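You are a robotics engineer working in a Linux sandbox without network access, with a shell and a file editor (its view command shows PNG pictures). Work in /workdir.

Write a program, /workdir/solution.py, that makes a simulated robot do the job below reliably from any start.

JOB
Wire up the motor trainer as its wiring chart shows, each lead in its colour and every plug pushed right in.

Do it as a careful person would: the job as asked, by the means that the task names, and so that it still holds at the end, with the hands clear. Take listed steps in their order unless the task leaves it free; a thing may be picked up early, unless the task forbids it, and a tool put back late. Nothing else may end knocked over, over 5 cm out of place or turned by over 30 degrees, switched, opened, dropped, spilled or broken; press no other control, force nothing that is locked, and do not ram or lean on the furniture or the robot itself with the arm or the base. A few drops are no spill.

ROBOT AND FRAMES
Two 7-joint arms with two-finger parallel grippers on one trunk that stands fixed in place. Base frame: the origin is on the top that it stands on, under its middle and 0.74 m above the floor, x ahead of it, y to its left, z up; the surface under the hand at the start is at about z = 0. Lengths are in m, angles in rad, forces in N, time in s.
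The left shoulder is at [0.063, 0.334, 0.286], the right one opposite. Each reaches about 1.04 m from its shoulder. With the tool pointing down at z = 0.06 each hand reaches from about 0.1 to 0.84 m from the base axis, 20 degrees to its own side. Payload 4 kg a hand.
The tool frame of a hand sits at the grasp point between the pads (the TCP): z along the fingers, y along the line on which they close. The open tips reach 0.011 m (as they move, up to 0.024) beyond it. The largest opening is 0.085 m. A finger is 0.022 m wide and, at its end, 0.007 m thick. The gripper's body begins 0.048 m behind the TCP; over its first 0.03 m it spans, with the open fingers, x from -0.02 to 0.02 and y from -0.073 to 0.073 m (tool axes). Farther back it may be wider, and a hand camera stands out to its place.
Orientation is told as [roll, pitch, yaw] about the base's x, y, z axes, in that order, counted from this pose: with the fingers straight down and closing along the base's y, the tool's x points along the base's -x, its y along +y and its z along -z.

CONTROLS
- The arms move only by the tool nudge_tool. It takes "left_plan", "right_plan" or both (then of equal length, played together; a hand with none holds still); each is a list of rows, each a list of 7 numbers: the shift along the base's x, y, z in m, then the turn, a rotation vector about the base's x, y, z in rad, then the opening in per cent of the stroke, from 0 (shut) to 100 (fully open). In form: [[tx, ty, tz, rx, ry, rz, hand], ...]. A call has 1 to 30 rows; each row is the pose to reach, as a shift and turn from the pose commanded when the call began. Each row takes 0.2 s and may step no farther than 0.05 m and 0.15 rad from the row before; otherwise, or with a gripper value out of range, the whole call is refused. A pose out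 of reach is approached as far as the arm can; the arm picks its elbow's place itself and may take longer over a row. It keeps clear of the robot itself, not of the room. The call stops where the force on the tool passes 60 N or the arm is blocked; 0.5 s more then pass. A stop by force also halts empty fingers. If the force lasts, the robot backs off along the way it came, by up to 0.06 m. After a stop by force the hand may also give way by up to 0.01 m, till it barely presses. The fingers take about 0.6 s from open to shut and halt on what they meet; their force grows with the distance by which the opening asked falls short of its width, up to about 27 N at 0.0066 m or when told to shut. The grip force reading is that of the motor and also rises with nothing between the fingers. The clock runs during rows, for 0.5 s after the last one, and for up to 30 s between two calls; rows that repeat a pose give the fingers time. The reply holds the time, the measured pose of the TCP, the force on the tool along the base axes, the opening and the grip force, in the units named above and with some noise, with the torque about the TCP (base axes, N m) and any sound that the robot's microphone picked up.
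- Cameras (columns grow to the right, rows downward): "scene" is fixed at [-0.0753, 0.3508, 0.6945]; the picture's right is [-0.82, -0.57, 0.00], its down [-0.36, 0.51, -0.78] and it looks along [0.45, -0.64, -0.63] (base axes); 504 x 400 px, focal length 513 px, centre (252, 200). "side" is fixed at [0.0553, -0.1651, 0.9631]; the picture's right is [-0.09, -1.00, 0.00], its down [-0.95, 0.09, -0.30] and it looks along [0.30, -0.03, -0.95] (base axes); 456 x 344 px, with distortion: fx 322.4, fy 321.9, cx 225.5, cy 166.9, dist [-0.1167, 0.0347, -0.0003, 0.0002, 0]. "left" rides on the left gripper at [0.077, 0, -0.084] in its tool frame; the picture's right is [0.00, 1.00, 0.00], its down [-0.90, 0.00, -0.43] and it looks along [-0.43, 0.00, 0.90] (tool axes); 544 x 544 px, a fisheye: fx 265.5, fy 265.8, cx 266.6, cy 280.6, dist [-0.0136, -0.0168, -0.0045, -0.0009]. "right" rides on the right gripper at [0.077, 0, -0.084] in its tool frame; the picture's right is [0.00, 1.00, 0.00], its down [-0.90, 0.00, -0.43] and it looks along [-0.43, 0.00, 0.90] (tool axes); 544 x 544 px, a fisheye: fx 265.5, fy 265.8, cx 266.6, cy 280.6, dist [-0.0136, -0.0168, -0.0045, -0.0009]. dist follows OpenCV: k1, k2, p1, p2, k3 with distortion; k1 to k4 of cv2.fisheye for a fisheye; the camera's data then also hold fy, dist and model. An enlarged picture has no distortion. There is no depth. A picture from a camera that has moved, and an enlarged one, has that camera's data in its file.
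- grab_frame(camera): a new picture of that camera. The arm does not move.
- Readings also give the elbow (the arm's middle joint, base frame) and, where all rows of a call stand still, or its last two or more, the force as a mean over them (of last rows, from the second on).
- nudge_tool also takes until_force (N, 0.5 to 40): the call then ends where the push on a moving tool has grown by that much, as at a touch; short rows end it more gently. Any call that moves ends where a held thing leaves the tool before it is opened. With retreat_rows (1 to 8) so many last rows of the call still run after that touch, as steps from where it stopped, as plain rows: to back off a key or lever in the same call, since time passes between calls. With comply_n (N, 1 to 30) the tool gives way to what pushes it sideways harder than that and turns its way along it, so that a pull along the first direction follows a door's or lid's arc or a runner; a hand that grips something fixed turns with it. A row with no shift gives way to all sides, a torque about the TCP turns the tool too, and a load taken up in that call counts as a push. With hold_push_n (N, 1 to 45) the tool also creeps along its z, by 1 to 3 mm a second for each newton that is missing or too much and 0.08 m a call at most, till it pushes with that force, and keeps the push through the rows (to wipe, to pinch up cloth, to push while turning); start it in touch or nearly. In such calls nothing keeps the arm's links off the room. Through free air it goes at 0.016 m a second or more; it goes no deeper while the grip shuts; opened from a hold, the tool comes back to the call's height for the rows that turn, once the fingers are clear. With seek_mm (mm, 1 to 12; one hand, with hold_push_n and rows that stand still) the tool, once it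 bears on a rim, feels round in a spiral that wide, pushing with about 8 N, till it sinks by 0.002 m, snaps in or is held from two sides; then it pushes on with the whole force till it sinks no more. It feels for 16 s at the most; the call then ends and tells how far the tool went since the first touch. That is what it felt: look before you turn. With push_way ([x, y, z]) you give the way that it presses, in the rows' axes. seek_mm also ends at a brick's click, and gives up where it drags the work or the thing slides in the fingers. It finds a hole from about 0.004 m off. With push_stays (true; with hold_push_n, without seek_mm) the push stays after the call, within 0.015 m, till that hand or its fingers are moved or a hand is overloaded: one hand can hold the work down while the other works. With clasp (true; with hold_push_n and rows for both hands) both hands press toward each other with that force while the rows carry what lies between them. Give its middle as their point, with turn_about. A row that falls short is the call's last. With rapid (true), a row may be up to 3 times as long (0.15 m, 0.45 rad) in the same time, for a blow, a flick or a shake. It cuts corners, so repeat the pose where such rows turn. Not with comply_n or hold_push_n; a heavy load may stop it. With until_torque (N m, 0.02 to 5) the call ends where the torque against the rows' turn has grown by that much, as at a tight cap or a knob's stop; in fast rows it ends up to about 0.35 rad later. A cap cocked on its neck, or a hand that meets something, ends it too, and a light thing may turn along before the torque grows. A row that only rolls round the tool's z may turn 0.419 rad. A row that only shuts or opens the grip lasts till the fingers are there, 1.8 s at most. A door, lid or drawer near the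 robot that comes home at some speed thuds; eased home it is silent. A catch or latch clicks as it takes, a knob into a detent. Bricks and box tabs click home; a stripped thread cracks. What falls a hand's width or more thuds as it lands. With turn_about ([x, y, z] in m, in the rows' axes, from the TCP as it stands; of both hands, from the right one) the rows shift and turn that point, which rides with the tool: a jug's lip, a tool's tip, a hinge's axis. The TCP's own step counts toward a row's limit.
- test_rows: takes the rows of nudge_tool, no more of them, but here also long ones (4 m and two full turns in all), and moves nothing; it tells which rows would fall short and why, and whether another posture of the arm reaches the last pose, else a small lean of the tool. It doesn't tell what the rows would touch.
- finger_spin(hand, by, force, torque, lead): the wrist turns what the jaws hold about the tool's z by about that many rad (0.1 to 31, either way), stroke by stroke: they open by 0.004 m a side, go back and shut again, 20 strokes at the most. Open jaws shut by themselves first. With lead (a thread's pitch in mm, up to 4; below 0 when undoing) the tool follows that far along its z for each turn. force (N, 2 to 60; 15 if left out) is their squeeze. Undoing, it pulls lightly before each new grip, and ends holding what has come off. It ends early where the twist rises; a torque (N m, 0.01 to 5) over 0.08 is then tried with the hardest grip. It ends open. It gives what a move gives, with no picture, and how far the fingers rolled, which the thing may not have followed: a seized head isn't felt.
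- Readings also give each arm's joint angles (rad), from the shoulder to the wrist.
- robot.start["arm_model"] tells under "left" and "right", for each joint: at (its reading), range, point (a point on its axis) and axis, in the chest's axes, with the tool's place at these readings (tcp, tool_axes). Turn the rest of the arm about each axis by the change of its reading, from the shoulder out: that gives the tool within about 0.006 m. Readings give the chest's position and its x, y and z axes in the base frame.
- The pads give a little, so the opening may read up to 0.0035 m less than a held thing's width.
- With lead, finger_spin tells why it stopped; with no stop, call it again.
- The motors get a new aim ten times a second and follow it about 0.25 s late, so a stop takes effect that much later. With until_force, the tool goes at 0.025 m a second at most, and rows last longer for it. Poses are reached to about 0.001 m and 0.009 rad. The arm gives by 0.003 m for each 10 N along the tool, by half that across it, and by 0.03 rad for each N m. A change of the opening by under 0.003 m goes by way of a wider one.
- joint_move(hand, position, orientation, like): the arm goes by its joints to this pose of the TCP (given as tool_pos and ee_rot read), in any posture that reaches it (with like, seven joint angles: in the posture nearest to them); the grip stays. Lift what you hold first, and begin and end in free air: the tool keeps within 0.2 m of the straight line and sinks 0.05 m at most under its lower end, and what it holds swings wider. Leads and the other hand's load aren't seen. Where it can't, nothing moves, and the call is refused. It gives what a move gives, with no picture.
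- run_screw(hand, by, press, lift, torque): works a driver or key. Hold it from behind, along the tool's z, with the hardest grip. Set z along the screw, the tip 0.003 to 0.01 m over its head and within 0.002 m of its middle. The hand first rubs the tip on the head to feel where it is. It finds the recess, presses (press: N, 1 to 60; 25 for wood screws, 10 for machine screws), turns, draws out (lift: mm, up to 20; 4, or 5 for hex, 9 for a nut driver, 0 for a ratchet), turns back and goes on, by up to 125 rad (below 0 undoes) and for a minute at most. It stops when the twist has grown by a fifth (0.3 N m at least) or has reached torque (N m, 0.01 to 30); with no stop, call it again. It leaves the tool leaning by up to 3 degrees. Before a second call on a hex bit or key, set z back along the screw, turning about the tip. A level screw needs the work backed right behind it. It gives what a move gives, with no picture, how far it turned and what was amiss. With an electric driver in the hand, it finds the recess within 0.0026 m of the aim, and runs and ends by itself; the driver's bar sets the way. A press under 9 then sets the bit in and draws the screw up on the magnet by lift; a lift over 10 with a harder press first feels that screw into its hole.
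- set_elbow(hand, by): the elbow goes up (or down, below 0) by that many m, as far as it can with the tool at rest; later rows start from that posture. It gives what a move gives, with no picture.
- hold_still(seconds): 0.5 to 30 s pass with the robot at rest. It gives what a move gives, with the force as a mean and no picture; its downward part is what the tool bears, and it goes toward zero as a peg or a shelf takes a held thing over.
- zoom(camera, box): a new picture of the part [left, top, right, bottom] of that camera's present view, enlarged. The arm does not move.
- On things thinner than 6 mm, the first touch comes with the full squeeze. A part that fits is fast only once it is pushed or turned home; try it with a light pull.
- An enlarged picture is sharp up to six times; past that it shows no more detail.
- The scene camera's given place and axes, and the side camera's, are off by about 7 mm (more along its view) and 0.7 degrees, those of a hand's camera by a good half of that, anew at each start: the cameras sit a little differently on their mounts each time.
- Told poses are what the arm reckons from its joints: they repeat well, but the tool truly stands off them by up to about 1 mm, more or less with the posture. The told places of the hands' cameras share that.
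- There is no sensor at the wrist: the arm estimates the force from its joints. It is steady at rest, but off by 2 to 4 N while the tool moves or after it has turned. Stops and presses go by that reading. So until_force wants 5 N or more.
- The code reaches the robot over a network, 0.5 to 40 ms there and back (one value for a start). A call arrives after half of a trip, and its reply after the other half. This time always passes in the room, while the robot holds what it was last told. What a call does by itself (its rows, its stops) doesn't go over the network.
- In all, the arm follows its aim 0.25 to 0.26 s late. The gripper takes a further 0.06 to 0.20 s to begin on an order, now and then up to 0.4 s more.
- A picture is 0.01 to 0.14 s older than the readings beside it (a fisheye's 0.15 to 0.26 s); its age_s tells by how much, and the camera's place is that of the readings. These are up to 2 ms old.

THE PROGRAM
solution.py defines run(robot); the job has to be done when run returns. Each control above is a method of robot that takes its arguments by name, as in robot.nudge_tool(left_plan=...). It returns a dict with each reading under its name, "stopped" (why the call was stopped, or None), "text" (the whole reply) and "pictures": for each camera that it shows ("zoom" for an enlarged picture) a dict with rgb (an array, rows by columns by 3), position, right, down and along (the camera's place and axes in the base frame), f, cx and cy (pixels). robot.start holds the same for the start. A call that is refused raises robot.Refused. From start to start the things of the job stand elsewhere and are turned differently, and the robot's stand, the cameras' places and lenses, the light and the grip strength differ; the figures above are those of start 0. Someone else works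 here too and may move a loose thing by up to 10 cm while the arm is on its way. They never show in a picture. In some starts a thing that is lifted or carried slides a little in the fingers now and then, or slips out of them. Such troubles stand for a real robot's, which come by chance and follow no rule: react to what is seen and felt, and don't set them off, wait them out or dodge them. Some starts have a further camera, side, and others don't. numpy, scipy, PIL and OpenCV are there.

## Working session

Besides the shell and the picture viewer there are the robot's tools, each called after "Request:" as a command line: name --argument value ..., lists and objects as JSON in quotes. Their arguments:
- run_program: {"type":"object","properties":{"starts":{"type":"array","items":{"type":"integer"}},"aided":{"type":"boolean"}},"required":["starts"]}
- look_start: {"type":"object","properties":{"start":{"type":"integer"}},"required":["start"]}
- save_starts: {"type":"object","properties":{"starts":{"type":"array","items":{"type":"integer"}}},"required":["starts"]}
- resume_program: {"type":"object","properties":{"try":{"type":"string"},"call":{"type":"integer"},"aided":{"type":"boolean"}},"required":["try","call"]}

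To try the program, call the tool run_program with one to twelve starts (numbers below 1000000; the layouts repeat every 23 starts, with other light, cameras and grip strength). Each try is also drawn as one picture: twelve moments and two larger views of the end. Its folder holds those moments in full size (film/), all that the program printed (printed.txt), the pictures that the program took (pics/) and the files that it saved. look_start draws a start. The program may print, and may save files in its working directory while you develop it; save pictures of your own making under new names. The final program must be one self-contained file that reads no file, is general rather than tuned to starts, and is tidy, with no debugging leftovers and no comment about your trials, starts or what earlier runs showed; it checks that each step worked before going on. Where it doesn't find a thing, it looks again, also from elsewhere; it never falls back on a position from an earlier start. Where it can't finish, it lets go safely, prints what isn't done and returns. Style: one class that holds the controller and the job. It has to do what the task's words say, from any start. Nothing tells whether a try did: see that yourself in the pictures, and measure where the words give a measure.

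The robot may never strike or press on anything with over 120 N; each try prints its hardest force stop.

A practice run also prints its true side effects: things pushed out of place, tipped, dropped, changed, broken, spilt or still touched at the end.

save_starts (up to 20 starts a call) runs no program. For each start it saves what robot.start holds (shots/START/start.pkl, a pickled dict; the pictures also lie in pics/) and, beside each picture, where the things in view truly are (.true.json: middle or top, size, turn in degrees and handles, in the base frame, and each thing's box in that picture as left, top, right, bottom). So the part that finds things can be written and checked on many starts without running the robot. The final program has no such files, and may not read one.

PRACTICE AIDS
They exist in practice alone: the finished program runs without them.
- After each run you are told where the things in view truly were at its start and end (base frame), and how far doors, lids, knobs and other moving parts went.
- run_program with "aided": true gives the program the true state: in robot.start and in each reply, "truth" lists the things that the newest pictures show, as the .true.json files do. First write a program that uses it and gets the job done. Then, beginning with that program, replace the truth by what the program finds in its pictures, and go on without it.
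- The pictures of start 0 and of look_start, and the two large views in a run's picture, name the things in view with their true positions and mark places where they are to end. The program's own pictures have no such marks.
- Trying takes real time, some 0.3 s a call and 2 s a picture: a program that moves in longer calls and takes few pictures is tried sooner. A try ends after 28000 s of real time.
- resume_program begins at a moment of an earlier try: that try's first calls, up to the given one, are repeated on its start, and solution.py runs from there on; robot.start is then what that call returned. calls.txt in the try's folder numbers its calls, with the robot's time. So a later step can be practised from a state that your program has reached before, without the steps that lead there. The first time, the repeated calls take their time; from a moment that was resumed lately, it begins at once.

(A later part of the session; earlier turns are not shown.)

```bash
cd /workdir; sed -n 1,430p dev/main.py
```

```text
"""Wire up the motor trainer: four leads, eight banana plugs, one row of sockets.

The hand cameras find the trainer and read its chart, and the socket row calibrates
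them.  Each plug is then found by its colour, picked from above, measured between
the fingers, lined up with its socket and pushed until it snaps home.
"""
from collections import namedtuple
from itertools import combinations

import cv2
import numpy as np
from scipy.ndimage import map_coordinates
from scipy.optimize import least_squares
from scipy.spatial.transform import Rotation

COLOURS = ("red", "black", "blue", "yellow")
INKS = np.array([(0.2, 0.69, 0.69), (0.58, 0.58, 0.58), (0.83, 0.53, 0.15), (0.08, 0.25, 0.96)])   # the light that each swallows

# The trainer's frame: origin on the bench under the middle of its front, x into it, y to its left.
SOCKETS = {"5V": 0.190, "12V": 0.155, "0V": 0.120, "V+": 0.065, "GND": 0.030,
           "A": -0.010, "B": -0.045, "M1": -0.100, "M2": -0.135, "T": -0.185}
SOCKET_HEIGHT = 0.036
SOCKET_RADIUS = 0.008
CHART_MIDDLE, CHART_LEAN = (0.2, 0.0, 0.133), 0.6
KEEP_OUT = [((0.0, -0.22, 0.0), (0.10, 0.22, 0.06)),        # the trainer's case
            ((0.05, -0.20, 0.0), (0.10, 0.20, 0.105)),      # its motor and heat sink
            ((0.11, -0.40, 0.0), (0.40, 0.40, 0.10)),       # the chart that leans behind it
            ((0.15, -0.40, 0.0), (0.40, 0.40, 0.18)),
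            ((0.19, -0.40, 0.0), (0.40, 0.40, 0.28)),
            ((-0.16, 0.29, 0.0), (0.02, 0.50, 0.06)),       # the training arm beside it
            ((-0.20, 0.33, 0.0), (-0.02, 0.50, 0.22))]
POST = [((-0.09, -0.055, 0.0), (0.09, 0.055, 0.12)), ((-0.03, -0.03, 0.0), (0.03, 0.03, 1.0))]   # base frame

# A plug's frame: origin in the middle of its body, x toward the pin, z up.
PLUG_TIP, PLUG_FRONT, PLUG_END, PLUG_HALF = 0.029, 0.015, -0.025, 0.006
PLUG_PARTS = {  # cross-sections: place along x, half width, exponent of the superellipse
    "body": [(0.0151, 0.0051, 2.9), (0.014, 0.0059, 2.9), (-0.0153, 0.0059, 2.9), (-0.0183, 0.0033, 2.0)],
    "tail": [(-0.0183, 0.0033, 2.0), (-0.0254, 0.0028, 2.0)],
    "pin": [(0.015, 0.00165, 2.0), (0.027, 0.0017, 2.0), (0.029, 0.0008, 2.0)],
    "cable": [(-0.025, 0.0021, 2.0), (-0.035, 0.0021, 2.0)]}

STROKE = 0.085
FINGER_REACH = 0.024      # how far nearly shut fingertips stand beyond the tool point
FINGER_HALF_WIDTH = 0.011
FINGER_THICKNESS = 0.007
DOWN = np.diag([-1.0, 1.0, -1.0])
UP = np.array([0.0, 0.0, 1.0])
HANDS = ("left", "right")
REST_JOINTS = (0.1, -0.2, 0.0, 1.15, 0.0, 1.1)

READY_OPENING = 0.020
SAFE_HEIGHT = 0.14        # of the tool point, above all leads
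CARRY_HEIGHT = 0.058      # of a held plug
STAND_OFF = 0.012         # of its pin from the socket, while both are measured
HOME_PUSH = 0.012         # how far the arm aims beyond a plug's seat: it gives like a spring, here with about 19 N
FIRM_PLACES = (-0.004, -0.001, -0.007, -0.010, -0.013)       # where along a plug the fingers hold it to push it in
END_PLACES = (0.005, 0.01, -0.016, -0.019, -0.031, -0.039)   # where they may hold it only to draw it aside
MOST_STEPS = 40
MAP_REACH = 90            # a clutter map has 1 mm cells, so many of them to each side of the plug

Plug = namedtuple("Plug", "colour centre frame score")
Way = namedtuple("Way", "cost hand place lean flipped aside path")


def turn(vector):
    return cv2.Rodrigues(np.asarray(vector, float))[0]


def turn_between(start, end):
    return Rotation.from_matrix(end @ start.T).as_rotvec()


def heading_frame(yaw, pitch=0.0):
    """Axes with x along a heading; a positive pitch dips x."""
    return turn([0, 0, yaw]) @ turn([0, pitch, 0])


def yaw_of(frame):
    return np.arctan2(frame[1, 0], frame[0, 0])


def wrap(angle):
    return (angle + np.pi) % (2 * np.pi) - np.pi


def box_corners(low, high):
    return np.array([[x, y, z] for x in (low[0], high[0]) for y in (low[1], high[1]) for z in (low[2], high[2])])


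def project(view, points):
    """Pixels of points in the base frame."""
    x, y, z = np.moveaxis((np.asarray(points) - view["position"]) @ view["axes"], -1, 0)
    if view["dist"] is None:
        scale = 1 / np.maximum(z, 1e-6)
    else:
        radius = np.maximum(np.hypot(x, y), 1e-9)
        angle = np.minimum(np.arctan2(radius, z), 1.4)
        scale = angle * np.polyval([*view["dist"][::-1], 1], angle ** 2) / radius
    return np.stack([view["cx"] + view["f"] * scale * x, view["cy"] + view["fy"] * scale * y], -1)


def sample(image, pixels):
    """An image's values at a two-dimensional array of pixels."""
    pixels = pixels.astype(np.float32)
    return cv2.remap(image, pixels[..., 0], pixels[..., 1], cv2.INTER_LINEAR)


def plane_grid(origin, row_axis, column_axis, rows, columns):
    return origin + rows[:, None, None] * row_axis + columns[None, :, None] * column_axis


def hull_mask(shape, pixels):
    mask = np.zeros(shape[:2], np.uint8)
    cv2.fillConvexPoly(mask, cv2.convexHull(np.round(np.clip(pixels, -9999, 9999)).astype(np.int32)), 1)
    return mask


def disc(size):
    return cv2.getStructuringElement(cv2.MORPH_ELLIPSE, (size, size))


def colour_map(tone, colour):
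    """How much each pixel looks like a lead of that colour: about 0 on the bench, about 1 on the lead.

    tone: the logarithm of a picture's colours over the bench's colour.
    """
    red, green, blue = np.moveaxis(tone, -1, 0)
    if colour == "red":
        value = (red - green - 0.1) / 0.8
    elif colour == "yellow":
        value = (green - blue - 0.1 - 1.5 * np.maximum(red - green - 0.45, 0)) / 0.8
    elif colour == "blue":
        value = (blue - red - 0.1) / 0.5
    else:
        warmth = cv2.GaussianBlur(red - blue, (0, 0), 1.2)   # shadows keep the bench's blue, black doesn't
        value = np.clip((-tone.mean(-1) - 0.2) / 0.6, 0, 1.2) * np.clip(warmth / 0.1, 0, 1) * np.clip((0.65 - warmth) / 0.2, 0, 1)
    return np.clip(value, 0, 1.2).astype(np.float32)


def area_round(cells, first, last, half_width):
    """For each cell, the sum over a box that spans rows first to last and so many columns to each side."""
    reach = max(-first, last)
    box = np.zeros((2 * reach + 1, 2 * half_width + 1), np.float32)
    box[reach + first:reach + last + 1] = 1
    return cv2.filter2D(cells, -1, box, borderType=cv2.BORDER_CONSTANT)


def plug_template(yaw, cell):
    """Weights that respond to a plug lying at that yaw in a map whose rows run along x."""
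    reach = int(0.036 / cell)
    x, y = np.mgrid[-reach:reach + 1, -reach:reach + 1] * cell * 1000
    along, across = x * np.cos(yaw) + y * np.sin(yaw), np.abs(y * np.cos(yaw) - x * np.sin(yaw))
    weights = np.zeros(x.shape, np.float32)
    for first, last, inner, outer, weight in ((-14, 14, 0, 4.5, 1.0), (-30, -16, 0, 2, 0.3), (-14, 14, 9, 12, -0.5),
                                              (18, 32, 0, 6, -0.4), (-28, -20, 6, 9, -0.2)):
        zone = (along >= first) & (along <= last) & (across >= inner) & (across <= outer)
        weights += zone * (weight / zone.sum())
    return weights


def plug_vertices(part):
    angle = np.arange(24) * np.pi / 12
    rings = []
    for place, half, power in PLUG_PARTS[part]:
        radius = half / (np.abs(np.cos(angle)) ** power + np.abs(np.sin(angle)) ** power) ** (1 / power)
        rings.append(np.c_[np.full(24, place), radius * np.cos(angle), radius * np.sin(angle)])
    return np.vstack(rings)


def plug_outline(view, centre, frame):
    """Points on a plug's silhouette (in its own frame), their outward normals in the picture, and which are metal."""
    vertices = {part: plug_vertices(part) for part in PLUG_PARTS}
    pixels = {part: project(view, centre + v @ frame.T).astype(np.float32) for part, v in vertices.items()}
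    order = {part: cv2.convexHull(p, returnPoints=False).ravel() for part, p in pixels.items()}
    step = 0.0007 * view["f"] / np.linalg.norm(centre - view["position"])
    points, normals, metal = [], [], []
    for part, covers in (("body", ("tail",)), ("tail", ("body", "cable")), ("pin", ("body",))):
        ring = np.r_[order[part], order[part][0]]
        polygon, solid = pixels[part][ring], vertices[part][ring]
        edges = np.diff(polygon, axis=0)
        lengths = np.maximum(np.linalg.norm(edges, axis=1), 1e-6)
        ends = np.cumsum(lengths)
        for distance in np.arange(step / 2, ends[-1], step / 2 if part == "pin" else step):
            k = np.searchsorted(ends, distance)
            share = 1 - (ends[k] - distance) / lengths[k]
            pixel = polygon[k] + share * edges[k]
            normal = np.array([edges[k, 1], -edges[k, 0]]) / lengths[k]
            normal *= np.sign(normal @ (pixel - polygon.mean(0)))
            outside = tuple(map(float, pixel + 0.4 * step * normal))
            if all(cv2.pointPolygonTest(pixels[c][order[c]], outside, False) < 0 for c in covers):
                points.append(solid[k] + share * (solid[k + 1] - solid[k]))
                normals.append(normal)
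                metal.append(part == "pin")
    return np.array(points), np.array(normals), np.array(metal)


class Setback(Exception):
    """A step didn't work; the job looks again and goes on."""


class TrainerWiring:
    def __init__(self, robot):
        self.robot = robot
        self.reading = start = robot.start
        self.aim = {hand: self.pose(hand) for hand in HANDS}
        self.opening = dict.fromkeys(HANDS, STROKE)
        self.heard = ""
        chest, chest_axes = np.array(start["chest position"]), np.array(start["chest axes"])
        self.arm, self.lens, self.mount = {}, {}, {}
        for hand in HANDS:
            model, picture = start["arm_model"][hand], start["pictures"][hand]
            self.arm[hand] = {
                "at": np.array(model["at"]), "range": np.array(model["range"]),
                "points": chest + np.array(model["point"]) @ chest_axes, "axes": np.array(model["axis"]) @ chest_axes,
                "tcp": chest + np.array(model["tcp"]) @ chest_axes, "tool": (np.array(model["tool_axes"]) @ chest_axes).T}
            position, tool = self.pose(hand)
            self.lens[hand] = picture
            self.mount[hand] = (tool.T @ (picture["position"] - position),
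                                tool.T @ np.array([picture[k] for k in ("right", "down", "along")]).T)
        self.mount_error = {hand: np.zeros(6) for hand in HANDS}
        self.bench = {}              # the bench's colour in each camera
        self.trainer = {}            # the trainer's origin and axes as each arm measures them
        self.parked = {hand: self.skeleton(hand, np.r_[REST_JOINTS, 0]) for hand in HANDS}
        self.wall = self.parked["right"][:, 1].min() - 0.11      # until it is seen, it is taken to be close by
        self.wiring = {}             # the colour that the chart gives each socket
        self.hand = "right"          # the arm at work; the other one is parked
        self.ready = []              # the hands that are calibrated
        self.seated = set()
        self.in_doubt = False        # whether a plug may have left its socket
        self.loose = []              # the plugs last seen lying
        self.standing_out = {}       # by socket, the plugs that were last seen not right in
        self.presses = []            # the sockets whose plugs were pressed once more
        self.failures = []           # where a plug was sought, and the hand and the place along it that were tried

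    # ------------------------------------------------------------------ motion

    def pose(self, hand):
        tool = Rotation.from_euler("xyz", self.reading[hand + "_ee_rot"]).as_matrix() @ DOWN
        return np.array(self.reading[hand + "_tool_pos"]), tool

    def joints(self, hand):
        return np.array(self.reading[hand + "_joint angles"])

    def take(self, reply):
        self.reading = reply
        sounds = " ".join(line for line in reply["text"].splitlines() if line.startswith("heard"))
        self.heard += sounds
        self.in_doubt |= "pop" in sounds

    @staticmethod
    def in_steps(pose, goals, length, angle):
        poses = []
        for position, tool in goals:
            shift, spin = position - pose[0], turn_between(pose[1], tool)
            count = int(np.ceil(max(np.linalg.norm(shift) / length, np.linalg.norm(spin) / angle, 1)))
            poses += [(pose[0] + shift * k / count, turn(spin * k / count) @ pose[1]) for k in range(1, count + 1)]
            pose = (position, tool)
        return poses

    def move(self, *goals, speed=0.15, opening=None, settle=0, **options):
        """Take the working hand through some poses; tell whether it got to the last one."""
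        hand = self.hand
        if opening is not None:
            self.opening[hand] = opening
        poses = self.in_steps(self.aim[hand], goals or [self.aim[hand]], 0.2 * speed, 0.12)
        poses += poses[-1:] * settle
        for first in range(0, len(poses), 24):
            origin, tool = self.aim[hand]
            part = poses[first:first + 24]
            rows = [[*map(float, p - origin), *map(float, turn_between(tool, t)), 100 * self.opening[hand] / STROKE]
                    for p, t in part]
            self.take(self.robot.nudge_tool(**{hand + "_plan": rows}, **options))
            if self.reading["stopped"] or "out of reach" in self.reading["text"]:
                self.aim[hand] = self.pose(hand)
                return False
            self.aim[hand] = part[-1]
        return True

    def must_move(self, *goals, **options):
        if not self.move(*goals, **options):
            raise Setback("the hand didn't get where it was sent")

    def shifted(self, shift):
        position, tool = self.aim[self.hand]
        return position + shift, tool

    def travel(self, pose, joints):
        """Go through free air to a pose, in a chosen posture."""
        hand = self.hand
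        angles = Rotation.from_matrix(pose[1] @ DOWN).as_euler("xyz")
        try:
            self.take(self.robot.joint_move(hand=hand, position=pose[0].tolist(), orientation=angles.tolist(),
                                            like=joints.tolist()))
        except self.robot.Refused as refusal:
            raise Setback(f"no way for the {hand} arm: {refusal}")
        if self.reading["stopped"] or np.linalg.norm(self.pose(hand)[0] - pose[0]) > 0.005:
            self.aim[hand] = self.pose(hand)
            raise Setback("the arm didn't get where it was sent")
        self.aim[hand] = pose

    def go_to(self, *poses):
        """Travel to the first pose in a posture from which the others can be reached as well."""
        cost, joints = self.best_posture(self.hand, poses)
        if joints is None:
            raise Setback("a pose is out of reach")
        self.travel(poses[0], joints)

    def go_to_view(self, eye):
        """Bring the hand's camera to a place above the bench; tell whether it could."""
        best = (np.inf, None, None)
        for extra, yaw, pitch in ((0.0, 0.0, 0.0), (0.15, 0.6, 0.0), (0.15, -0.6, 0.0), (0.3, 0.0, -0.25), (0.4, 1.2, 0.0)):
            tool = self.facing(yaw, pitch) @ DOWN
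            pose = eye - tool @ self.mount[self.hand][0], tool
            if extra < best[0] and self.gap(pose, self.opening[self.hand]) > 0.01:
                cost, joints = self.best_posture(self.hand, [pose])
                if cost + extra < best[0]:
                    best = cost + extra, pose, joints
        if best[1] is not None:
            self.travel(*best[1:])
            self.move(settle=1)
        return best[1] is not None

    def park(self):
        """Fold the working arm up above its shoulder, by way of a place that is high and off the wall."""
        hand, now = self.hand, self.joints(self.hand)
        position, tool = self.aim[hand]
        halfway = self.postures(hand, (np.maximum(position, (-np.inf, self.wall + 0.17, 0.3)), tool))
        roll = np.clip(now[6], -2.7, 2.7)
        rest = np.r_[REST_JOINTS, np.copysign(2.7, roll)]

        def drawback(joints):
            room = min(self.least_room(hand, now, joints), self.least_room(hand, joints, rest), 0.03)
            return min(self.posture_cost(hand, joints), 20) + 0.3 * np.linalg.norm(joints - now) - 300 * room

        for joints in sorted((np.r_[joints[:6], roll] for joints in halfway), key=drawback)[:3]:
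            try:
                for posture in (joints, rest):
                    self.travel(self.forward(hand, posture)[:2], posture)
                return
            except Setback as setback:
                print(f"setback: {setback}")
        raise Setback(f"the {hand} arm can't be parked")

    def use(self, hand):
        """Make this the working hand."""
        if hand != self.hand:
            self.park()
            self.hand = hand

    # -------------------------------------------------------------- kinematics

    def forward(self, hand, joints):
        """The tool's pose, and a point on each joint's axis with that axis."""
        arm = self.arm[hand]
        spin, shift, points, axes = np.eye(3), np.zeros(3), [], []
        for point, axis, angle in zip(arm["points"], arm["axes"], joints - arm["at"]):
            points.append(spin @ point + shift)
            axes.append(spin @ axis)
            spin = spin @ turn(axis * angle)
            shift = points[-1] - spin @ point
        return spin @ arm["tcp"] + shift, spin @ arm["tool"], np.array(points), np.array(axes)

    def follow(self, hand, joints, pose, rounds=2):
        """Reach a nearby pose with the least joint motion, as the arm itself does."""
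        for _ in range(rounds):
            position, tool, points, axes = self.forward(hand, joints)
            error = np.r_[pose[0] - position, cv2.Rodrigues(pose[1] @ tool.T)[0].ravel()]
            jacobian = np.r_[np.cross(axes, position - points).T, axes.T]
            joints = joints + jacobian.T @ np.linalg.solve(jacobian @ jacobian.T + 1e-4 * np.eye(6), error)
        return joints, jacobian, np.linalg.norm(error[:3])

    def postures(self, hand, pose):
        """Joint angles for a pose, with the elbow swung to various places."""
        joints = self.joints(hand)
        for step in self.in_steps(self.forward(hand, joints)[:2], [pose], 0.03, 0.2):
            joints = self.follow(hand, joints, step)[0]
        joints, jacobian, miss = self.follow(hand, joints, pose, 5)
        if miss > 0.002:
            return []
        found, first_way = [joints], np.linalg.svd(jacobian)[2][-1]
        for way in (first_way, -first_way):
            swung = joints
            for _ in range(9):
                swung, jacobian, _ = self.follow(hand, swung + 0.3 * way, pose, 3)
                idle = np.linalg.svd(jacobian)[2][-1]
                way = idle * np.sign(idle @ way)
                found.append(swung)
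        return [wrap(joints) for joints in found]

    def skeleton(self, hand, joints):
        position, _, points, _ = self.forward(hand, joints)
        corners = [points[1], points[3], points[5], position]
        return np.vstack([np.linspace(a, b, 6) for a, b in zip(corners, corners[1:])])

    def posture_cost(self, hand, joints):
        """Zero for an easy posture, more near joint limits, singularities and obstacles; infinite if barred."""
        limits = self.arm[hand]["range"]
        margins = np.minimum(joints - limits[:, 0], limits[:, 1] - joints)
        body = self.skeleton(hand, joints)
        elbow, links = body[5], body[3:13]
        rooms = [(margins.min(), 0.04, 0.3), (joints[3], 0.3, 0.8), (abs(joints[5]), 0.1, 0.4),
                 (abs(joints[1]), -0.3, 0.3), (elbow[2], 0.42, 0.6),
                 (np.hypot(links[:, 0], links[:, 1]).min(), 0.11, 0.16),
                 (elbow[1] - self.wall, 0.095, 0.16),
                 (np.linalg.norm(body[:, None] - self.parked[HANDS[hand == "left"]], axis=2).min(), 0.13, 0.2)]
        if any(room <= least for room, least, _ in rooms):
            return np.inf
        return sum(max((easy - room) / (easy - least), 0) ** 2 for room, least, easy in rooms)

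    def path_cost(self, hand, joints, poses, limit=np.inf):
        """The worst posture met while the tool goes through these poses."""
        worst = self.posture_cost(hand, joints)
        for step in self.in_steps(poses[0], poses[1:], 0.05, 0.3):
            if worst >= limit:
                return np.inf
            joints, _, miss = self.follow(hand, joints, step)
            worst = max(worst, self.posture_cost(hand, joints) if miss < 0.02 else np.inf)
        return worst

    def best_posture(self, hand, poses):
        """The cost and the joint angles of the best posture in which to begin a path."""
        now, best = self.joints(hand), (np.inf, None)
        for joints in self.postures(hand, poses[0]):
            swing = 0.08 * np.linalg.norm(joints - now)
            cost = swing + self.path_cost(hand, joints, poses, best[0] - swing)
            if cost < best[0] and self.least_room(hand, now, joints) > 0:
                best = cost, joints
        return best

    def least_room(self, hand, start, end):
```

```bash
cd /workdir; sed -n 430,860p dev/main.py
```

```text
    def least_room(self, hand, start, end):
        """The room to spare, from the bench and from all that is fixed, while the joints go from one posture to another."""
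        steps = [self.forward(hand, joints) for joints in np.linspace(start, end, 16)[1:-1]]
        return min(min(position[2] - 0.09, points[3, 1] - self.wall - 0.09, self.gap((position, tool), self.opening[hand]) - 0.005)
                   for position, tool, points, _ in steps)

    def is_clear(self, poses, opening):
        """Whether the hand stays off all that is fixed on its way through these poses."""
        return all(self.gap(pose, opening) > 0.0015 for pose in self.in_steps(poses[0], poses, 0.008, 0.2))

    def gap(self, pose, opening):
        """The least distance from the hand to what is fixed: the trainer, its seated plugs, its neighbours and the wall."""
        half = opening / 2
        balls = [(0, 0, -0.09, 0.042), (0, 0, -0.15, 0.048), (0, 0, -0.22, 0.055), (0, 0, -0.31, 0.086),
                 (0.085, 0, -0.095, 0.028), (0.04, 0, -0.18, 0.045)]
        for side in (-1, 1):
            balls.append((0, side * (0.044 + 0.2 * half), -0.06, 0.022))
            for x in (-1, 1):
                balls += [(x * 0.007, side * (half + 0.004), 0.018, 0.004), (x * 0.005, side * (half + 0.008), 0.002, 0.007),
                          (x * 0.005, side * (half + 0.009), -0.012, 0.008), (x * 0.005, side * (half + 0.016), -0.034, 0.015)]
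        balls = np.array(balls)
        centres, radii = pose[0] + balls[:, :3] @ pose[1].T, balls[:, 3]
        boxes = [(centres, box) for box in POST]
        if self.trainer:
            local = self.in_trainer(centres)
            boxes += [(local, box) for box in KEEP_OUT + [self.seated_box(name) for name in self.seated]]
        gaps = [np.linalg.norm(points - np.clip(points, *box), axis=1) for points, box in boxes]
        return (np.min(gaps + [centres[:, 1] - self.wall], axis=0) - radii).min()

    # ------------------------------------------------------------- the trainer

    def at(self, x, y, z):
        """A point of the trainer's frame in the base frame."""
        origin, axes = self.trainer[self.hand]
        return origin + axes @ (x, y, z)

    def in_trainer(self, points):
        origin, axes = self.trainer[self.hand]
        return (points - origin) @ axes

    def facing(self, yaw=0.0, pitch=0.0):
        return self.trainer[self.hand][1] @ heading_frame(yaw, pitch)

    def socket(self, name):
        return self.at(0, SOCKETS[name], SOCKET_HEIGHT)

    @staticmethod
    def seated_box(name):
        return ((PLUG_END - PLUG_FRONT, SOCKETS[name] - PLUG_HALF, SOCKET_HEIGHT - PLUG_HALF),
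                (0.0, SOCKETS[name] + PLUG_HALF, SOCKET_HEIGHT + PLUG_HALF))

    # ---------------------------------------------------------------- pictures

    @staticmethod
    def corrected(view, error):
        return {**view, "position": view["position"] + view["axes"] @ error[:3], "axes": view["axes"] @ turn(error[3:])}

    def as_view(self, picture):
        hand = self.hand
        view = {"rgb": picture["rgb"].astype(np.float32), "position": np.array(picture["position"]),
                "axes": np.array([picture[k] for k in ("right", "down", "along")]).T,
                "f": picture["f"], "fy": picture.get("fy", picture["f"]), "cx": picture["cx"], "cy": picture["cy"],
                "dist": picture.get("dist")}
        view = self.corrected(view, self.mount_error[hand])
        view["hidden"] = self.fingers_in(view)
        return view

    def fingers_in(self, view):
        """A mask of the pixels that the gripper covers, or that lie outside the lens's circle."""
        position, tool = self.pose(self.hand)
        half = self.reading[self.hand + "_grip_width"] / 2
        reach = FINGER_REACH + 0.001 - 0.013 * (2 * half / STROKE) ** 2
        shape = view["rgb"].shape
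        mask = cv2.dilate(cv2.morphologyEx((view["rgb"].max(2) < 6).astype(np.uint8), cv2.MORPH_OPEN, np.ones((9, 9))),
                          np.ones((9, 9))) * (view["dist"] is not None)
        boxes = [((-0.03, -0.08, -0.07), (0.02, 0.08, -0.046))]
        for side in (-1, 1):
            boxes += [((-0.012, side * (half - 0.0007), reach - 0.04), (0.012, side * (half + 0.009), reach)),
                      ((-0.014, side * (half + 0.004), reach - 0.04), (0.014, side * (half + 0.018), reach - 0.008)),
                      ((-0.02, side * (half + 0.001), -0.06), (0.02, side * 0.08, reach - 0.036))]
        for low, high in boxes:
            mask |= hull_mask(shape, project(view, position + box_corners(low, high) @ tool.T))
        return mask

    def look(self):
        return self.as_view(self.robot.grab_frame(camera=self.hand)["pictures"][self.hand])

    def look_closely(self, points):
        """An enlarged picture that holds these points."""
        hand, lens = self.hand, self.lens[self.hand]
        position, tool = self.pose(hand)
        wide = {**lens, "position": position + tool @ self.mount[hand][0], "axes": tool @ self.mount[hand][1]}
        pixels = project(self.corrected(wide, self.mount_error[hand]), points)
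        middle, half = (pixels.min(0) + pixels.max(0)) / 2, max(np.ptp(pixels, axis=0).max() / 2 + 4, 30)
        size = np.array(lens["rgb"].shape[1::-1])
        middle = np.clip(middle, half, size - half)
        box = [int(v) for v in (*np.maximum(middle - half, 0), *np.minimum(middle + half, size))]
        view = self.as_view(self.robot.zoom(camera=hand, box=box)["pictures"]["zoom"])
        tone = np.log(view["rgb"] + 6) - np.log(self.bench[hand] + 6)
        on_bench = (np.ptp(cv2.blur(tone, (5, 5)), axis=2) < 0.09) & (view["hidden"] == 0)
        if on_bench.mean() > 0.03:                           # each picture has its own exposure
            tone -= np.median(tone[on_bench], axis=0)
        view["tone"] = tone
        return view

    def seated_in(self, view):
        """A mask of the pixels that the seated plugs cover."""
        mask = np.zeros_like(view["hidden"])
        for name in self.seated:
            mask |= self.plug_mask(view, self.socket(name) - self.facing()[:, 0] * PLUG_FRONT, self.facing(), 0.001)
        return mask

    @staticmethod
    def plug_mask(view, centre, frame, margin, parts=PLUG_PARTS):
        mask = np.zeros_like(view["hidden"])
        for part in parts:
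            mask |= hull_mask(mask.shape, project(view, centre + plug_vertices(part) @ frame.T))
        return cv2.dilate(mask, disc(1 + 2 * round(margin * view["f"] / np.linalg.norm(centre - view["position"]))))

    def note_bench(self, view):
        """Take the bench's colour from the part of it under the camera."""
        spread = np.linspace(-0.09, 0.09, 40)
        pixels = project(view, plane_grid(view["position"] * (1, 1, 0), *np.eye(3)[:2], spread, spread))
        self.bench[self.hand] = np.median(sample(view["rgb"], pixels).reshape(-1, 3), axis=0)

    def find_wall(self):
        """The wall beside the right arm stands where the bench's blue ends."""
        view = self.look()
        x, y = view["position"][0], self.arm["right"]["points"][1, 1]
        offsets = -np.arange(0.04, 0.4, 0.002)
        pixels = project(view, plane_grid(np.array([x, y, 0]), *np.eye(3)[:2], np.linspace(-0.08, 0.12, 60), offsets))
        strip = np.log(sample(view["rgb"], pixels) + 6)
        blueness = np.median(strip[..., 2] - strip[..., 0], axis=0)
        drop = np.convolve(blueness, np.r_[-np.ones(10), np.ones(10)] / 10, "valid")
        if drop.max() > 0.06:
            self.wall = y + offsets[drop.argmax() + 10]

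    @staticmethod
    def find_row(view):
        """The trainer's origin and axes, roughly, from its row of ten dark discs; None if they aren't seen."""
        cell = 0.002
        grid = plane_grid(SOCKET_HEIGHT * UP, *np.eye(3)[:2], np.arange(0.2, 0.66, cell), np.arange(-0.6, 0.4, cell))
        ring = [np.array([0, np.cos(a), np.sin(a)]) for a in np.arange(8) * np.pi / 4]
        grey = np.log(view["rgb"].mean(2) + 6)
        around = np.min([sample(grey, project(view, grid + 0.0125 * way)) for way in ring], axis=0)
        within = np.max([sample(grey, project(view, grid + 0.004 * way)) for way in ring], axis=0)
        discs = cv2.dilate(np.clip(around - within, 0, 0.4), np.ones((2, 3)))
        best, row = 0.15, None
        for yaw in np.arange(-0.3, 0.301, 0.01):
            score = np.mean([np.roll(discs, (round(s * np.sin(yaw) / cell), -round(s * np.cos(yaw) / cell)), (0, 1))
                             for s in SOCKETS.values()], axis=0)
            if score.max() > best:
                best, row = score.max(), (grid.reshape(-1, 3)[score.argmax()] * (1, 1, 0), heading_frame(yaw))
        return row

    def find_trainer(self, shift):
        """Look for the sockets from one place after another."""
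        self.use("left")
        for x, y in ((0.30, -0.04), (0.36, -0.12), (0.26, 0.04), (0.42, -0.04)):
            self.go_to((np.array([x, y + shift, 0.26]), heading_frame(0, -0.35) @ DOWN))
            self.move(opening=STROKE, settle=1)
            row = self.find_row(self.look())
            if row:
                self.trainer = dict.fromkeys(HANDS, row)
                return
        raise Setback("the trainer's sockets weren't seen")

    def find_dots(self, view):
        """The places, as leftward and upward lengths on the sheet, and the colours of the chart's filled terminals."""
        cell, (_, side, up) = 0.001, self.facing(0, CHART_LEAN).T
        rows, columns = np.arange(-0.07, 0.13, cell), np.arange(-0.42, 0.42, cell)
        pixels = project(view, plane_grid(self.at(*CHART_MIDDLE), up, side, rows, columns))
        level = cv2.GaussianBlur(np.log(sample(view["rgb"], pixels) + 6), (0, 0), 1)
        ink = cv2.morphologyEx(level, cv2.MORPH_BLACKHAT, np.ones((31, 31)))
        solid = cv2.GaussianBlur(cv2.erode(ink.max(2) * sample(1 - view["hidden"], pixels), disc(9)), (0, 0), 1)
        peaks = np.argwhere((solid > 0.6) & (solid == cv2.dilate(solid, disc(21))))
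        return [(np.array([columns[column], rows[row]]), COLOURS[(INKS @ ink[row, column]).argmax()]) for row, column in peaks[:80]]

    @staticmethod
    def match_terminals(dots):
        """Colours by socket for the most dots that stand in a row and are spaced like the sockets."""
        places, offsets, best = np.array([place for place, _ in dots]), np.array(list(SOCKETS.values())), {}
        for first, last in combinations(sorted(places, key=lambda place: -place[0]), 2):
            for a, b in combinations(offsets, 2):
                step = (first - last) / (a - b)
                if a - b > 0.2 and 0.7 < step[0] < 1.3 and abs(step[1]) < 0.2:
                    misses = np.linalg.norm(last + (offsets[:, None, None] - b) * step - places, axis=2)
                    match = {name: dots[miss.argmin()][1] for name, miss in zip(SOCKETS, misses) if miss.min() < 0.006}
                    best = max(best, match, key=len)
        return best

    def read_chart(self, shift):
        """Read which colour goes to which socket; two views have to agree."""
        readings = []
        for x, y in ((0.06, 0.03), (0.04, -0.03), (0.02, 0.12), (0.02, -0.1), (-0.04, 0.0)):
            pose = self.at(x, y + shift, 0.31), self.facing(0, -0.7) @ DOWN
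            joints = self.best_posture(self.hand, [pose])[1]
            if joints is None:
                continue
            self.travel(pose, joints)
            self.move(opening=STROKE, settle=1)
            wiring = self.match_terminals(self.find_dots(self.look()))
            if sorted(wiring.values()) == sorted(2 * COLOURS):
                if wiring in readings:
                    self.wiring = wiring
                    print("the chart shows: " + ", ".join(f"{colour} in {name}" for name, colour in wiring.items()))
                    return
                readings.append(wiring)
        raise Setback("the chart couldn't be read")

    def find_disc(self, view, guess, search):
        """The middle of a socket's disc in the trainer's front, and the share of its rim that is seen."""
        cell, (_, side, up) = 0.0002, self.facing().T
        reach, radius = int((SOCKET_RADIUS + search + 0.003) / cell), SOCKET_RADIUS / cell
        spread = np.arange(-reach, reach + 1) * cell
        pixels = project(view, plane_grid(guess, up, side, spread, spread))
        grey = cv2.GaussianBlur(sample(view["rgb"].mean(2), pixels), (0, 0), 1.5)
        hidden = 1 - sample(1 - view["hidden"], pixels)
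        angle = np.arange(48) * np.pi / 24
        ways = np.c_[np.sin(angle), np.cos(angle)]
        level, free = np.log(grey + 6), int(search / cell)

        def window(offset):
            row, column = np.round(reach - free + offset).astype(int)
            return level[row:row + 2 * free + 1, column:column + 2 * free + 1]

        score = sum(np.clip(window(way * (radius + 7)) - window(way * (radius - 7)), 0, 0.4) for way in ways)
        middle = np.array(np.unravel_index(cv2.GaussianBlur(score, (0, 0), 3).argmax(), score.shape)) + reach - free
        radii = radius + np.arange(-9, 9.1, 0.25)
        spokes = np.moveaxis(middle + ways[:, None] * radii[:, None], -1, 0)
        profile = map_coordinates(grey, spokes, order=1)
        dark, light = profile[:, :4].mean(1), profile[:, -4:].mean(1)
        rim = radii[0] + 0.25 * np.clip((light[:, None] - profile) / np.maximum(light - dark, 1)[:, None], 0, 1).sum(1)
        good = (light > 1.4 * dark + 2) & ~map_coordinates(hidden, spokes, order=0).any(1)
        design, fit = np.c_[ways, np.ones(48)], np.zeros(3)
        for tolerance in (6, 3, 2):
            used = good & (np.abs(rim - radius - design @ fit) < tolerance)
            fit = np.linalg.solve(design[used].T @ design[used] + np.diag([0.01, 0.01, 2]),
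                                  design[used].T @ (rim[used] - radius))
        rise, across = (middle + fit[:2] - reach) * cell
        return guess + rise * up + across * side, used.mean()

    def calibrate(self, hand, shift):
        """Fit the trainer's place and the camera's seat on the hand to views of the sockets."""
        self.use(hand)
        middle = (0.06 if hand == "left" else -0.08) + shift
        views = []
        for x, y, z, yaw, pitch in ((-0.08, 0.0, 0.22, 0.0, 0.0), (-0.06, 0.04, 0.135, 0.0, -0.35),
                                    (-0.05, -0.04, 0.135, 0.7, -0.15), (-0.045, 0.0, 0.135, -0.35, -0.1)):
            pose = self.at(x, middle + y, z), self.facing(yaw, pitch) @ DOWN
            joints = self.best_posture(hand, [pose])[1]
            if joints is not None:
                self.travel(pose, joints)
                self.move(opening=STROKE, settle=1)
                views.append(self.look())
        if len(views) < 3:
            raise Setback(f"the {hand} hand can't look at the sockets from enough sides")
        self.move(opening=READY_OPENING, settle=1)
        self.note_bench(views[0])
        self.mount_error[hand] = self.fit_mount(views)
        self.ready.append(hand)

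    def fit_mount(self, views):
        """The error of the camera's given pose with which all views agree on the sockets.

        The unknowns: that error, the trainer's origin and yaw, and the arm's own small error at each view.
        """
        origin, axes = self.find_row(views[0]) or self.trainer[self.hand]
        yaw, doubt = (yaw_of(self.trainer[self.ready[0]][1]), 0.002) if self.ready else (yaw_of(axes), 0.1)
        values = np.r_[np.zeros(6), origin, yaw, np.zeros(3 * len(views))]

        def socket_at(v, k, offset):
            return v[6:9] + heading_frame(v[9]) @ (0, offset, SOCKET_HEIGHT) + v[10 + 3 * k:13 + 3 * k]

        def misfit(v, sights):
            seen_as = [self.corrected(view, v[:6]) for view in views]
            errors = [project(seen_as[k], socket_at(v, k, offset)) - pixel for k, offset, pixel in sights]
            return np.r_[np.ravel(errors) / 0.4, v[:3] / 0.004, v[3:6] / 0.007, v[8] / 0.0004, (v[9] - yaw) / doubt, v[10:] / 0.0004]

        for count, search in ((2, 0.015), (4, 0.012), (4, 0.004)):
            sights = []
            for k, view in enumerate(views[:count]):
                seen_as = self.corrected(view, values[:6])
                for offset in SOCKETS.values():
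                    point, share = self.find_disc(seen_as, socket_at(values, k, offset), search)
                    if share > 0.75:
                        sights.append((k, offset, project(seen_as, point)))
            fit = least_squares(misfit, values, loss="soft_l1", f_scale=2, x_scale=0.01, args=(sights,))
            values = fit.x
        if len(sights) < 12 or len({offset for _, offset, _ in sights}) < 7 or np.median(np.abs(fit.fun)) > 2:
            raise Setback(f"the {self.hand} camera's views of the sockets don't agree")
        self.trainer[self.hand] = values[6:9], heading_frame(values[9])
        return values[:6]

    # ------------------------------------------------------------ seeing plugs

    def find_plugs(self, views, xs, ys, wanted, doubts=()):
        """The best matches for lying plugs in a part of the bench (trainer's frame), so many of each colour.

        doubts: places where a match has come to nothing before, and so counts for less.
        """
        forward, side, _ = self.facing().T
        grid = plane_grid(self.at(0, 0, PLUG_HALF), forward, side, xs, ys)
        cell, spots = xs[1] - xs[0], self.in_trainer(grid)
        free = (spots[..., 0] < 0) & np.all([((spots < low) | (spots > high)).any(2) for low, high in KEEP_OUT], axis=0)
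        tone = np.zeros(grid.shape, np.float32)
        for view in views:
            pixels = project(view, grid)
            seen = free & (sample(1 - (view["hidden"] | self.seated_in(view)), pixels) > 0)
            tone[seen] = sample(cv2.blur(view["tone"], (3, 3)), pixels)[seen]
        not_bench = (np.ptp(cv2.blur(tone, (3, 3)), axis=2) > 0.08).astype(np.uint8)
        bulky = cv2.dilate(cv2.morphologyEx(not_bench, cv2.MORPH_OPEN, disc(int(0.032 / cell))), disc(int(0.012 / cell)))
        doubt = sum(0.15 * (np.linalg.norm((grid - place)[..., :2], axis=2) < 0.02) for place in doubts)
        yaws = np.arange(-24, 24) * np.pi / 24
        templates = [plug_template(yaw, cell) for yaw in yaws]
        plugs = []
        for colour, count in wanted.items():
            like = np.minimum(colour_map(tone, colour), 1) * (1 - bulky)
            scores = np.array([cv2.filter2D(like, -1, t, borderType=cv2.BORDER_CONSTANT) for t in templates])
            best = np.where(scores.max(0) > 0.55, scores.max(0) - doubt, -np.inf)
            for _ in range(count):
                k = np.unravel_index(best.argmax(), best.shape)
                if best[k] == -np.inf:
                    break
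                plugs.append(Plug(colour, grid[k], self.facing(yaws[scores[:, k[0], k[1]].argmax()]), float(best[k])))
                local = (grid - grid[k]) @ plugs[-1].frame
                best[(np.abs(local[..., 0]) < 0.036) & (np.abs(local[..., 1]) < 0.009)] = -np.inf
        return plugs

    def fit_plug(self, views, plug, spread, shift=0.0):
        """Fit a plug's silhouette to pictures; the score is the share of its outline that fits.

        spread: how well the given pose is known, along its x, y and z and in pitch and yaw.
        """
        colour, centre, frame, _ = plug
        maps = [(cv2.GaussianBlur(colour_map(view["tone"], colour), (0, 0), 1.2), cv2.GaussianBlur(view["tone"], (0, 0), 1.2),
                 1 - (view["hidden"] | self.seated_in(view))) for view in views]

        def placed(v):
            return centre + frame @ v[:3], frame @ heading_frame(v[4], v[3])

        values = np.array([shift, 0, 0, 0, 0])
        for search in (0.003, 0.002, 0.0012, 0.0007, 0.0005):
            slopes, errors, total = [], [], 0
            middle, axes = placed(values)
            for view, (like, level, visible) in zip(views, maps):
                scale = view["f"] / ((middle - view["position"]) @ view["axes"][:, 2])
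                points, normals, metal = plug_outline(view, middle, axes)
                pixels = project(view, middle + points @ axes.T)
                offsets = np.linspace(-search, search, 41)
                lines = pixels[:, None] + normals[:, None] * offsets[:, None] * scale
                half_step = normals[:, None] * max(0.00022 * scale, 1.5)
                step = sample(like, lines - half_step) - sample(like, lines + half_step)
                change = sample(level, lines + half_step) - sample(level, lines - half_step)
                if colour == "black":                        # its tint fades toward its edges, its darkness doesn't
                    step = change.mean(2) * (sample(like, lines - normals[:, None] * 0.0015 * scale) > 0.4)
                step[metal] = 2 * np.abs(change[metal]).mean(2) * (sample(like, lines - half_step)[metal] < 0.5)
                step *= 1 - 0.4 * (offsets / search) ** 2
                ends = np.stack([pixels, pixels + normals * 0.0005 * scale], 1)
                seen = sample(visible, ends).min(1) > 0
                seen &= ~metal | (search < 0.0015)
                found = seen & (step.max(1) > np.where(metal, 0.12, 0.18))
                along = np.diff(project(view, [middle, middle + 0.01 * axes[:, 0]]), axis=0)[0]
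                worth = np.where(np.abs(normals @ along) > 0.5 * np.linalg.norm(along), 4, 1) * ~metal    # the ends count most
                total += (np.where(seen, 1, 0.2) * worth).sum()
                moved = [project(view, m + points @ a.T) - pixels for m, a in map(placed, values + 1e-5 * np.eye(5))]
                slopes.append(np.einsum("kni,ni->nk", np.array(moved), normals)[found] / (1e-5 * scale))
                errors.append(np.c_[offsets[step.argmax(1)], worth][found])
            slopes, (errors, worth) = np.vstack(slopes), np.vstack(errors).T
            change = np.zeros(5)
            for _ in range(5):
                weights = 1 / (1 + ((errors - slopes @ change) / (0.3 * search)) ** 2) ** 2 / 0.0004 ** 2
                prior = 1 / np.square(spread)
                change = np.linalg.solve((slopes.T * weights) @ slopes + np.diag(prior),
                                         (slopes.T * weights) @ errors - prior * values)
            values = values + change
        fitting = np.abs(errors - slopes @ change) < 0.0004
        return Plug(colour, *placed(values), worth[fitting].sum() / total)

    def best_fit(self, views, plug, spread):
        """Like fit_plug, for a plug that may lie some way along its axis from where it is thought to be."""
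        fits = [self.fit_plug(views, plug, spread)]
        if fits[0].score < 0.8:
            fits += [self.fit_plug(views, plug, spread, shift) for shift in (-0.005, 0.005, -0.01, 0.01)]
        return max(fits, key=lambda fit: fit.score)

    def open_sockets(self, colour):
        return [name for name in self.wiring if self.wiring[name] == colour and name not in self.seated]

    def survey(self):
        """Find the plugs that lie loose; while some are missing, look from elsewhere."""
        wanted = {colour: len(self.open_sockets(colour)) for colour in COLOURS if self.open_sockets(colour)}
        found = {colour: [] for colour in wanted}
        tile = box_corners((-0.28, -0.13, 0), (0.0, 0.13, 0))
        for x, y in ((-0.15, 0.0), (-0.09, 0.13), (-0.09, -0.13), (-0.2, 0.06)):
            if not wanted or not self.go_to_view(self.at(x, y, 0.32)):
                continue
            views = [self.look_closely(self.at(0, y / 2 + offset, 0) + tile @ self.facing().T) for offset in (-0.22, 0.22, 0.0)]
            plugs = self.find_plugs(views, np.arange(-0.34, 0.02, 0.0015), np.arange(-0.42, 0.42, 0.0015), wanted,
                                    [centre for centre, _, _ in self.failures])
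            for colour in list(wanted):
                found[colour] = max(found[colour], [plug for plug in plugs if plug.colour == colour],
                                    key=lambda group: (len(group), sum(plug.score for plug in group)))
                if sum(plug.score > 0.85 for plug in found[colour]) == wanted[colour]:
                    del wanted[colour]
        self.loose = [plug for group in found.values() for plug in group]
        if not self.loose:
            self.in_doubt = True
            raise Setback("no loose plug was seen")

    def examine(self, plug):
        """Measure a lying plug from above and from the side.  Gives it with a map of the clutter round it."""
        x, y, _ = self.in_trainer(plug.centre)
        if not any(self.go_to_view(self.at(min(x, -0.04) + dx, y + dy, 0.25))
                   for dx, dy in ((0, 0), (0, 0.04), (0.04, 0), (0, -0.04), (0.04, 0.06))):
            raise Setback(f"the {plug.colour} plug can't be looked at from above")
        views = [self.look_closely(plug.centre + box_corners((-0.07, -0.07, 0), (0.07, 0.07, 0)))]
        spread = np.arange(-0.07, 0.07, 0.001)
        guesses = self.find_plugs(views, x + spread, y + spread, dict.fromkeys(COLOURS, 2)) + [plug]
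        nearby = [self.best_fit(views, guess, (0.01, 0.01, 0.002, 0.05, 0.2)) for guess in guesses]
        plug = max((fit for fit, guess in zip(nearby, guesses)
                    if guess.colour == plug.colour and np.linalg.norm(guess.centre - plug.centre) < 0.025), key=lambda fit: fit.score)
        if plug.score < 0.3:
            raise Setback(f"the {plug.colour} plug isn't where it was seen")
        sides = [side * 0.09 * heading_frame(yaw_of(plug.frame))[:, 1] for side in (1, -1)]
        shoulder = self.arm[self.hand]["points"][1]
        sides.sort(key=lambda side: side @ (plug.centre - shoulder) + 2 * max(self.in_trainer(plug.centre + side)[0] + 0.04, 0))
        if any(self.go_to_view(plug.centre + side + 0.22 * UP) for side in sides):
            views.append(self.look_closely(plug.centre + box_corners((-0.04, -0.02, 0), (0.04, 0.02, 0.01)) @ plug.frame.T))
            ray = views[0]["position"] - plug.centre
            guesses = [plug._replace(centre=plug.centre + ray * rise / ray[2]) for rise in (0.0, 0.006, 0.012, 0.02)]
```

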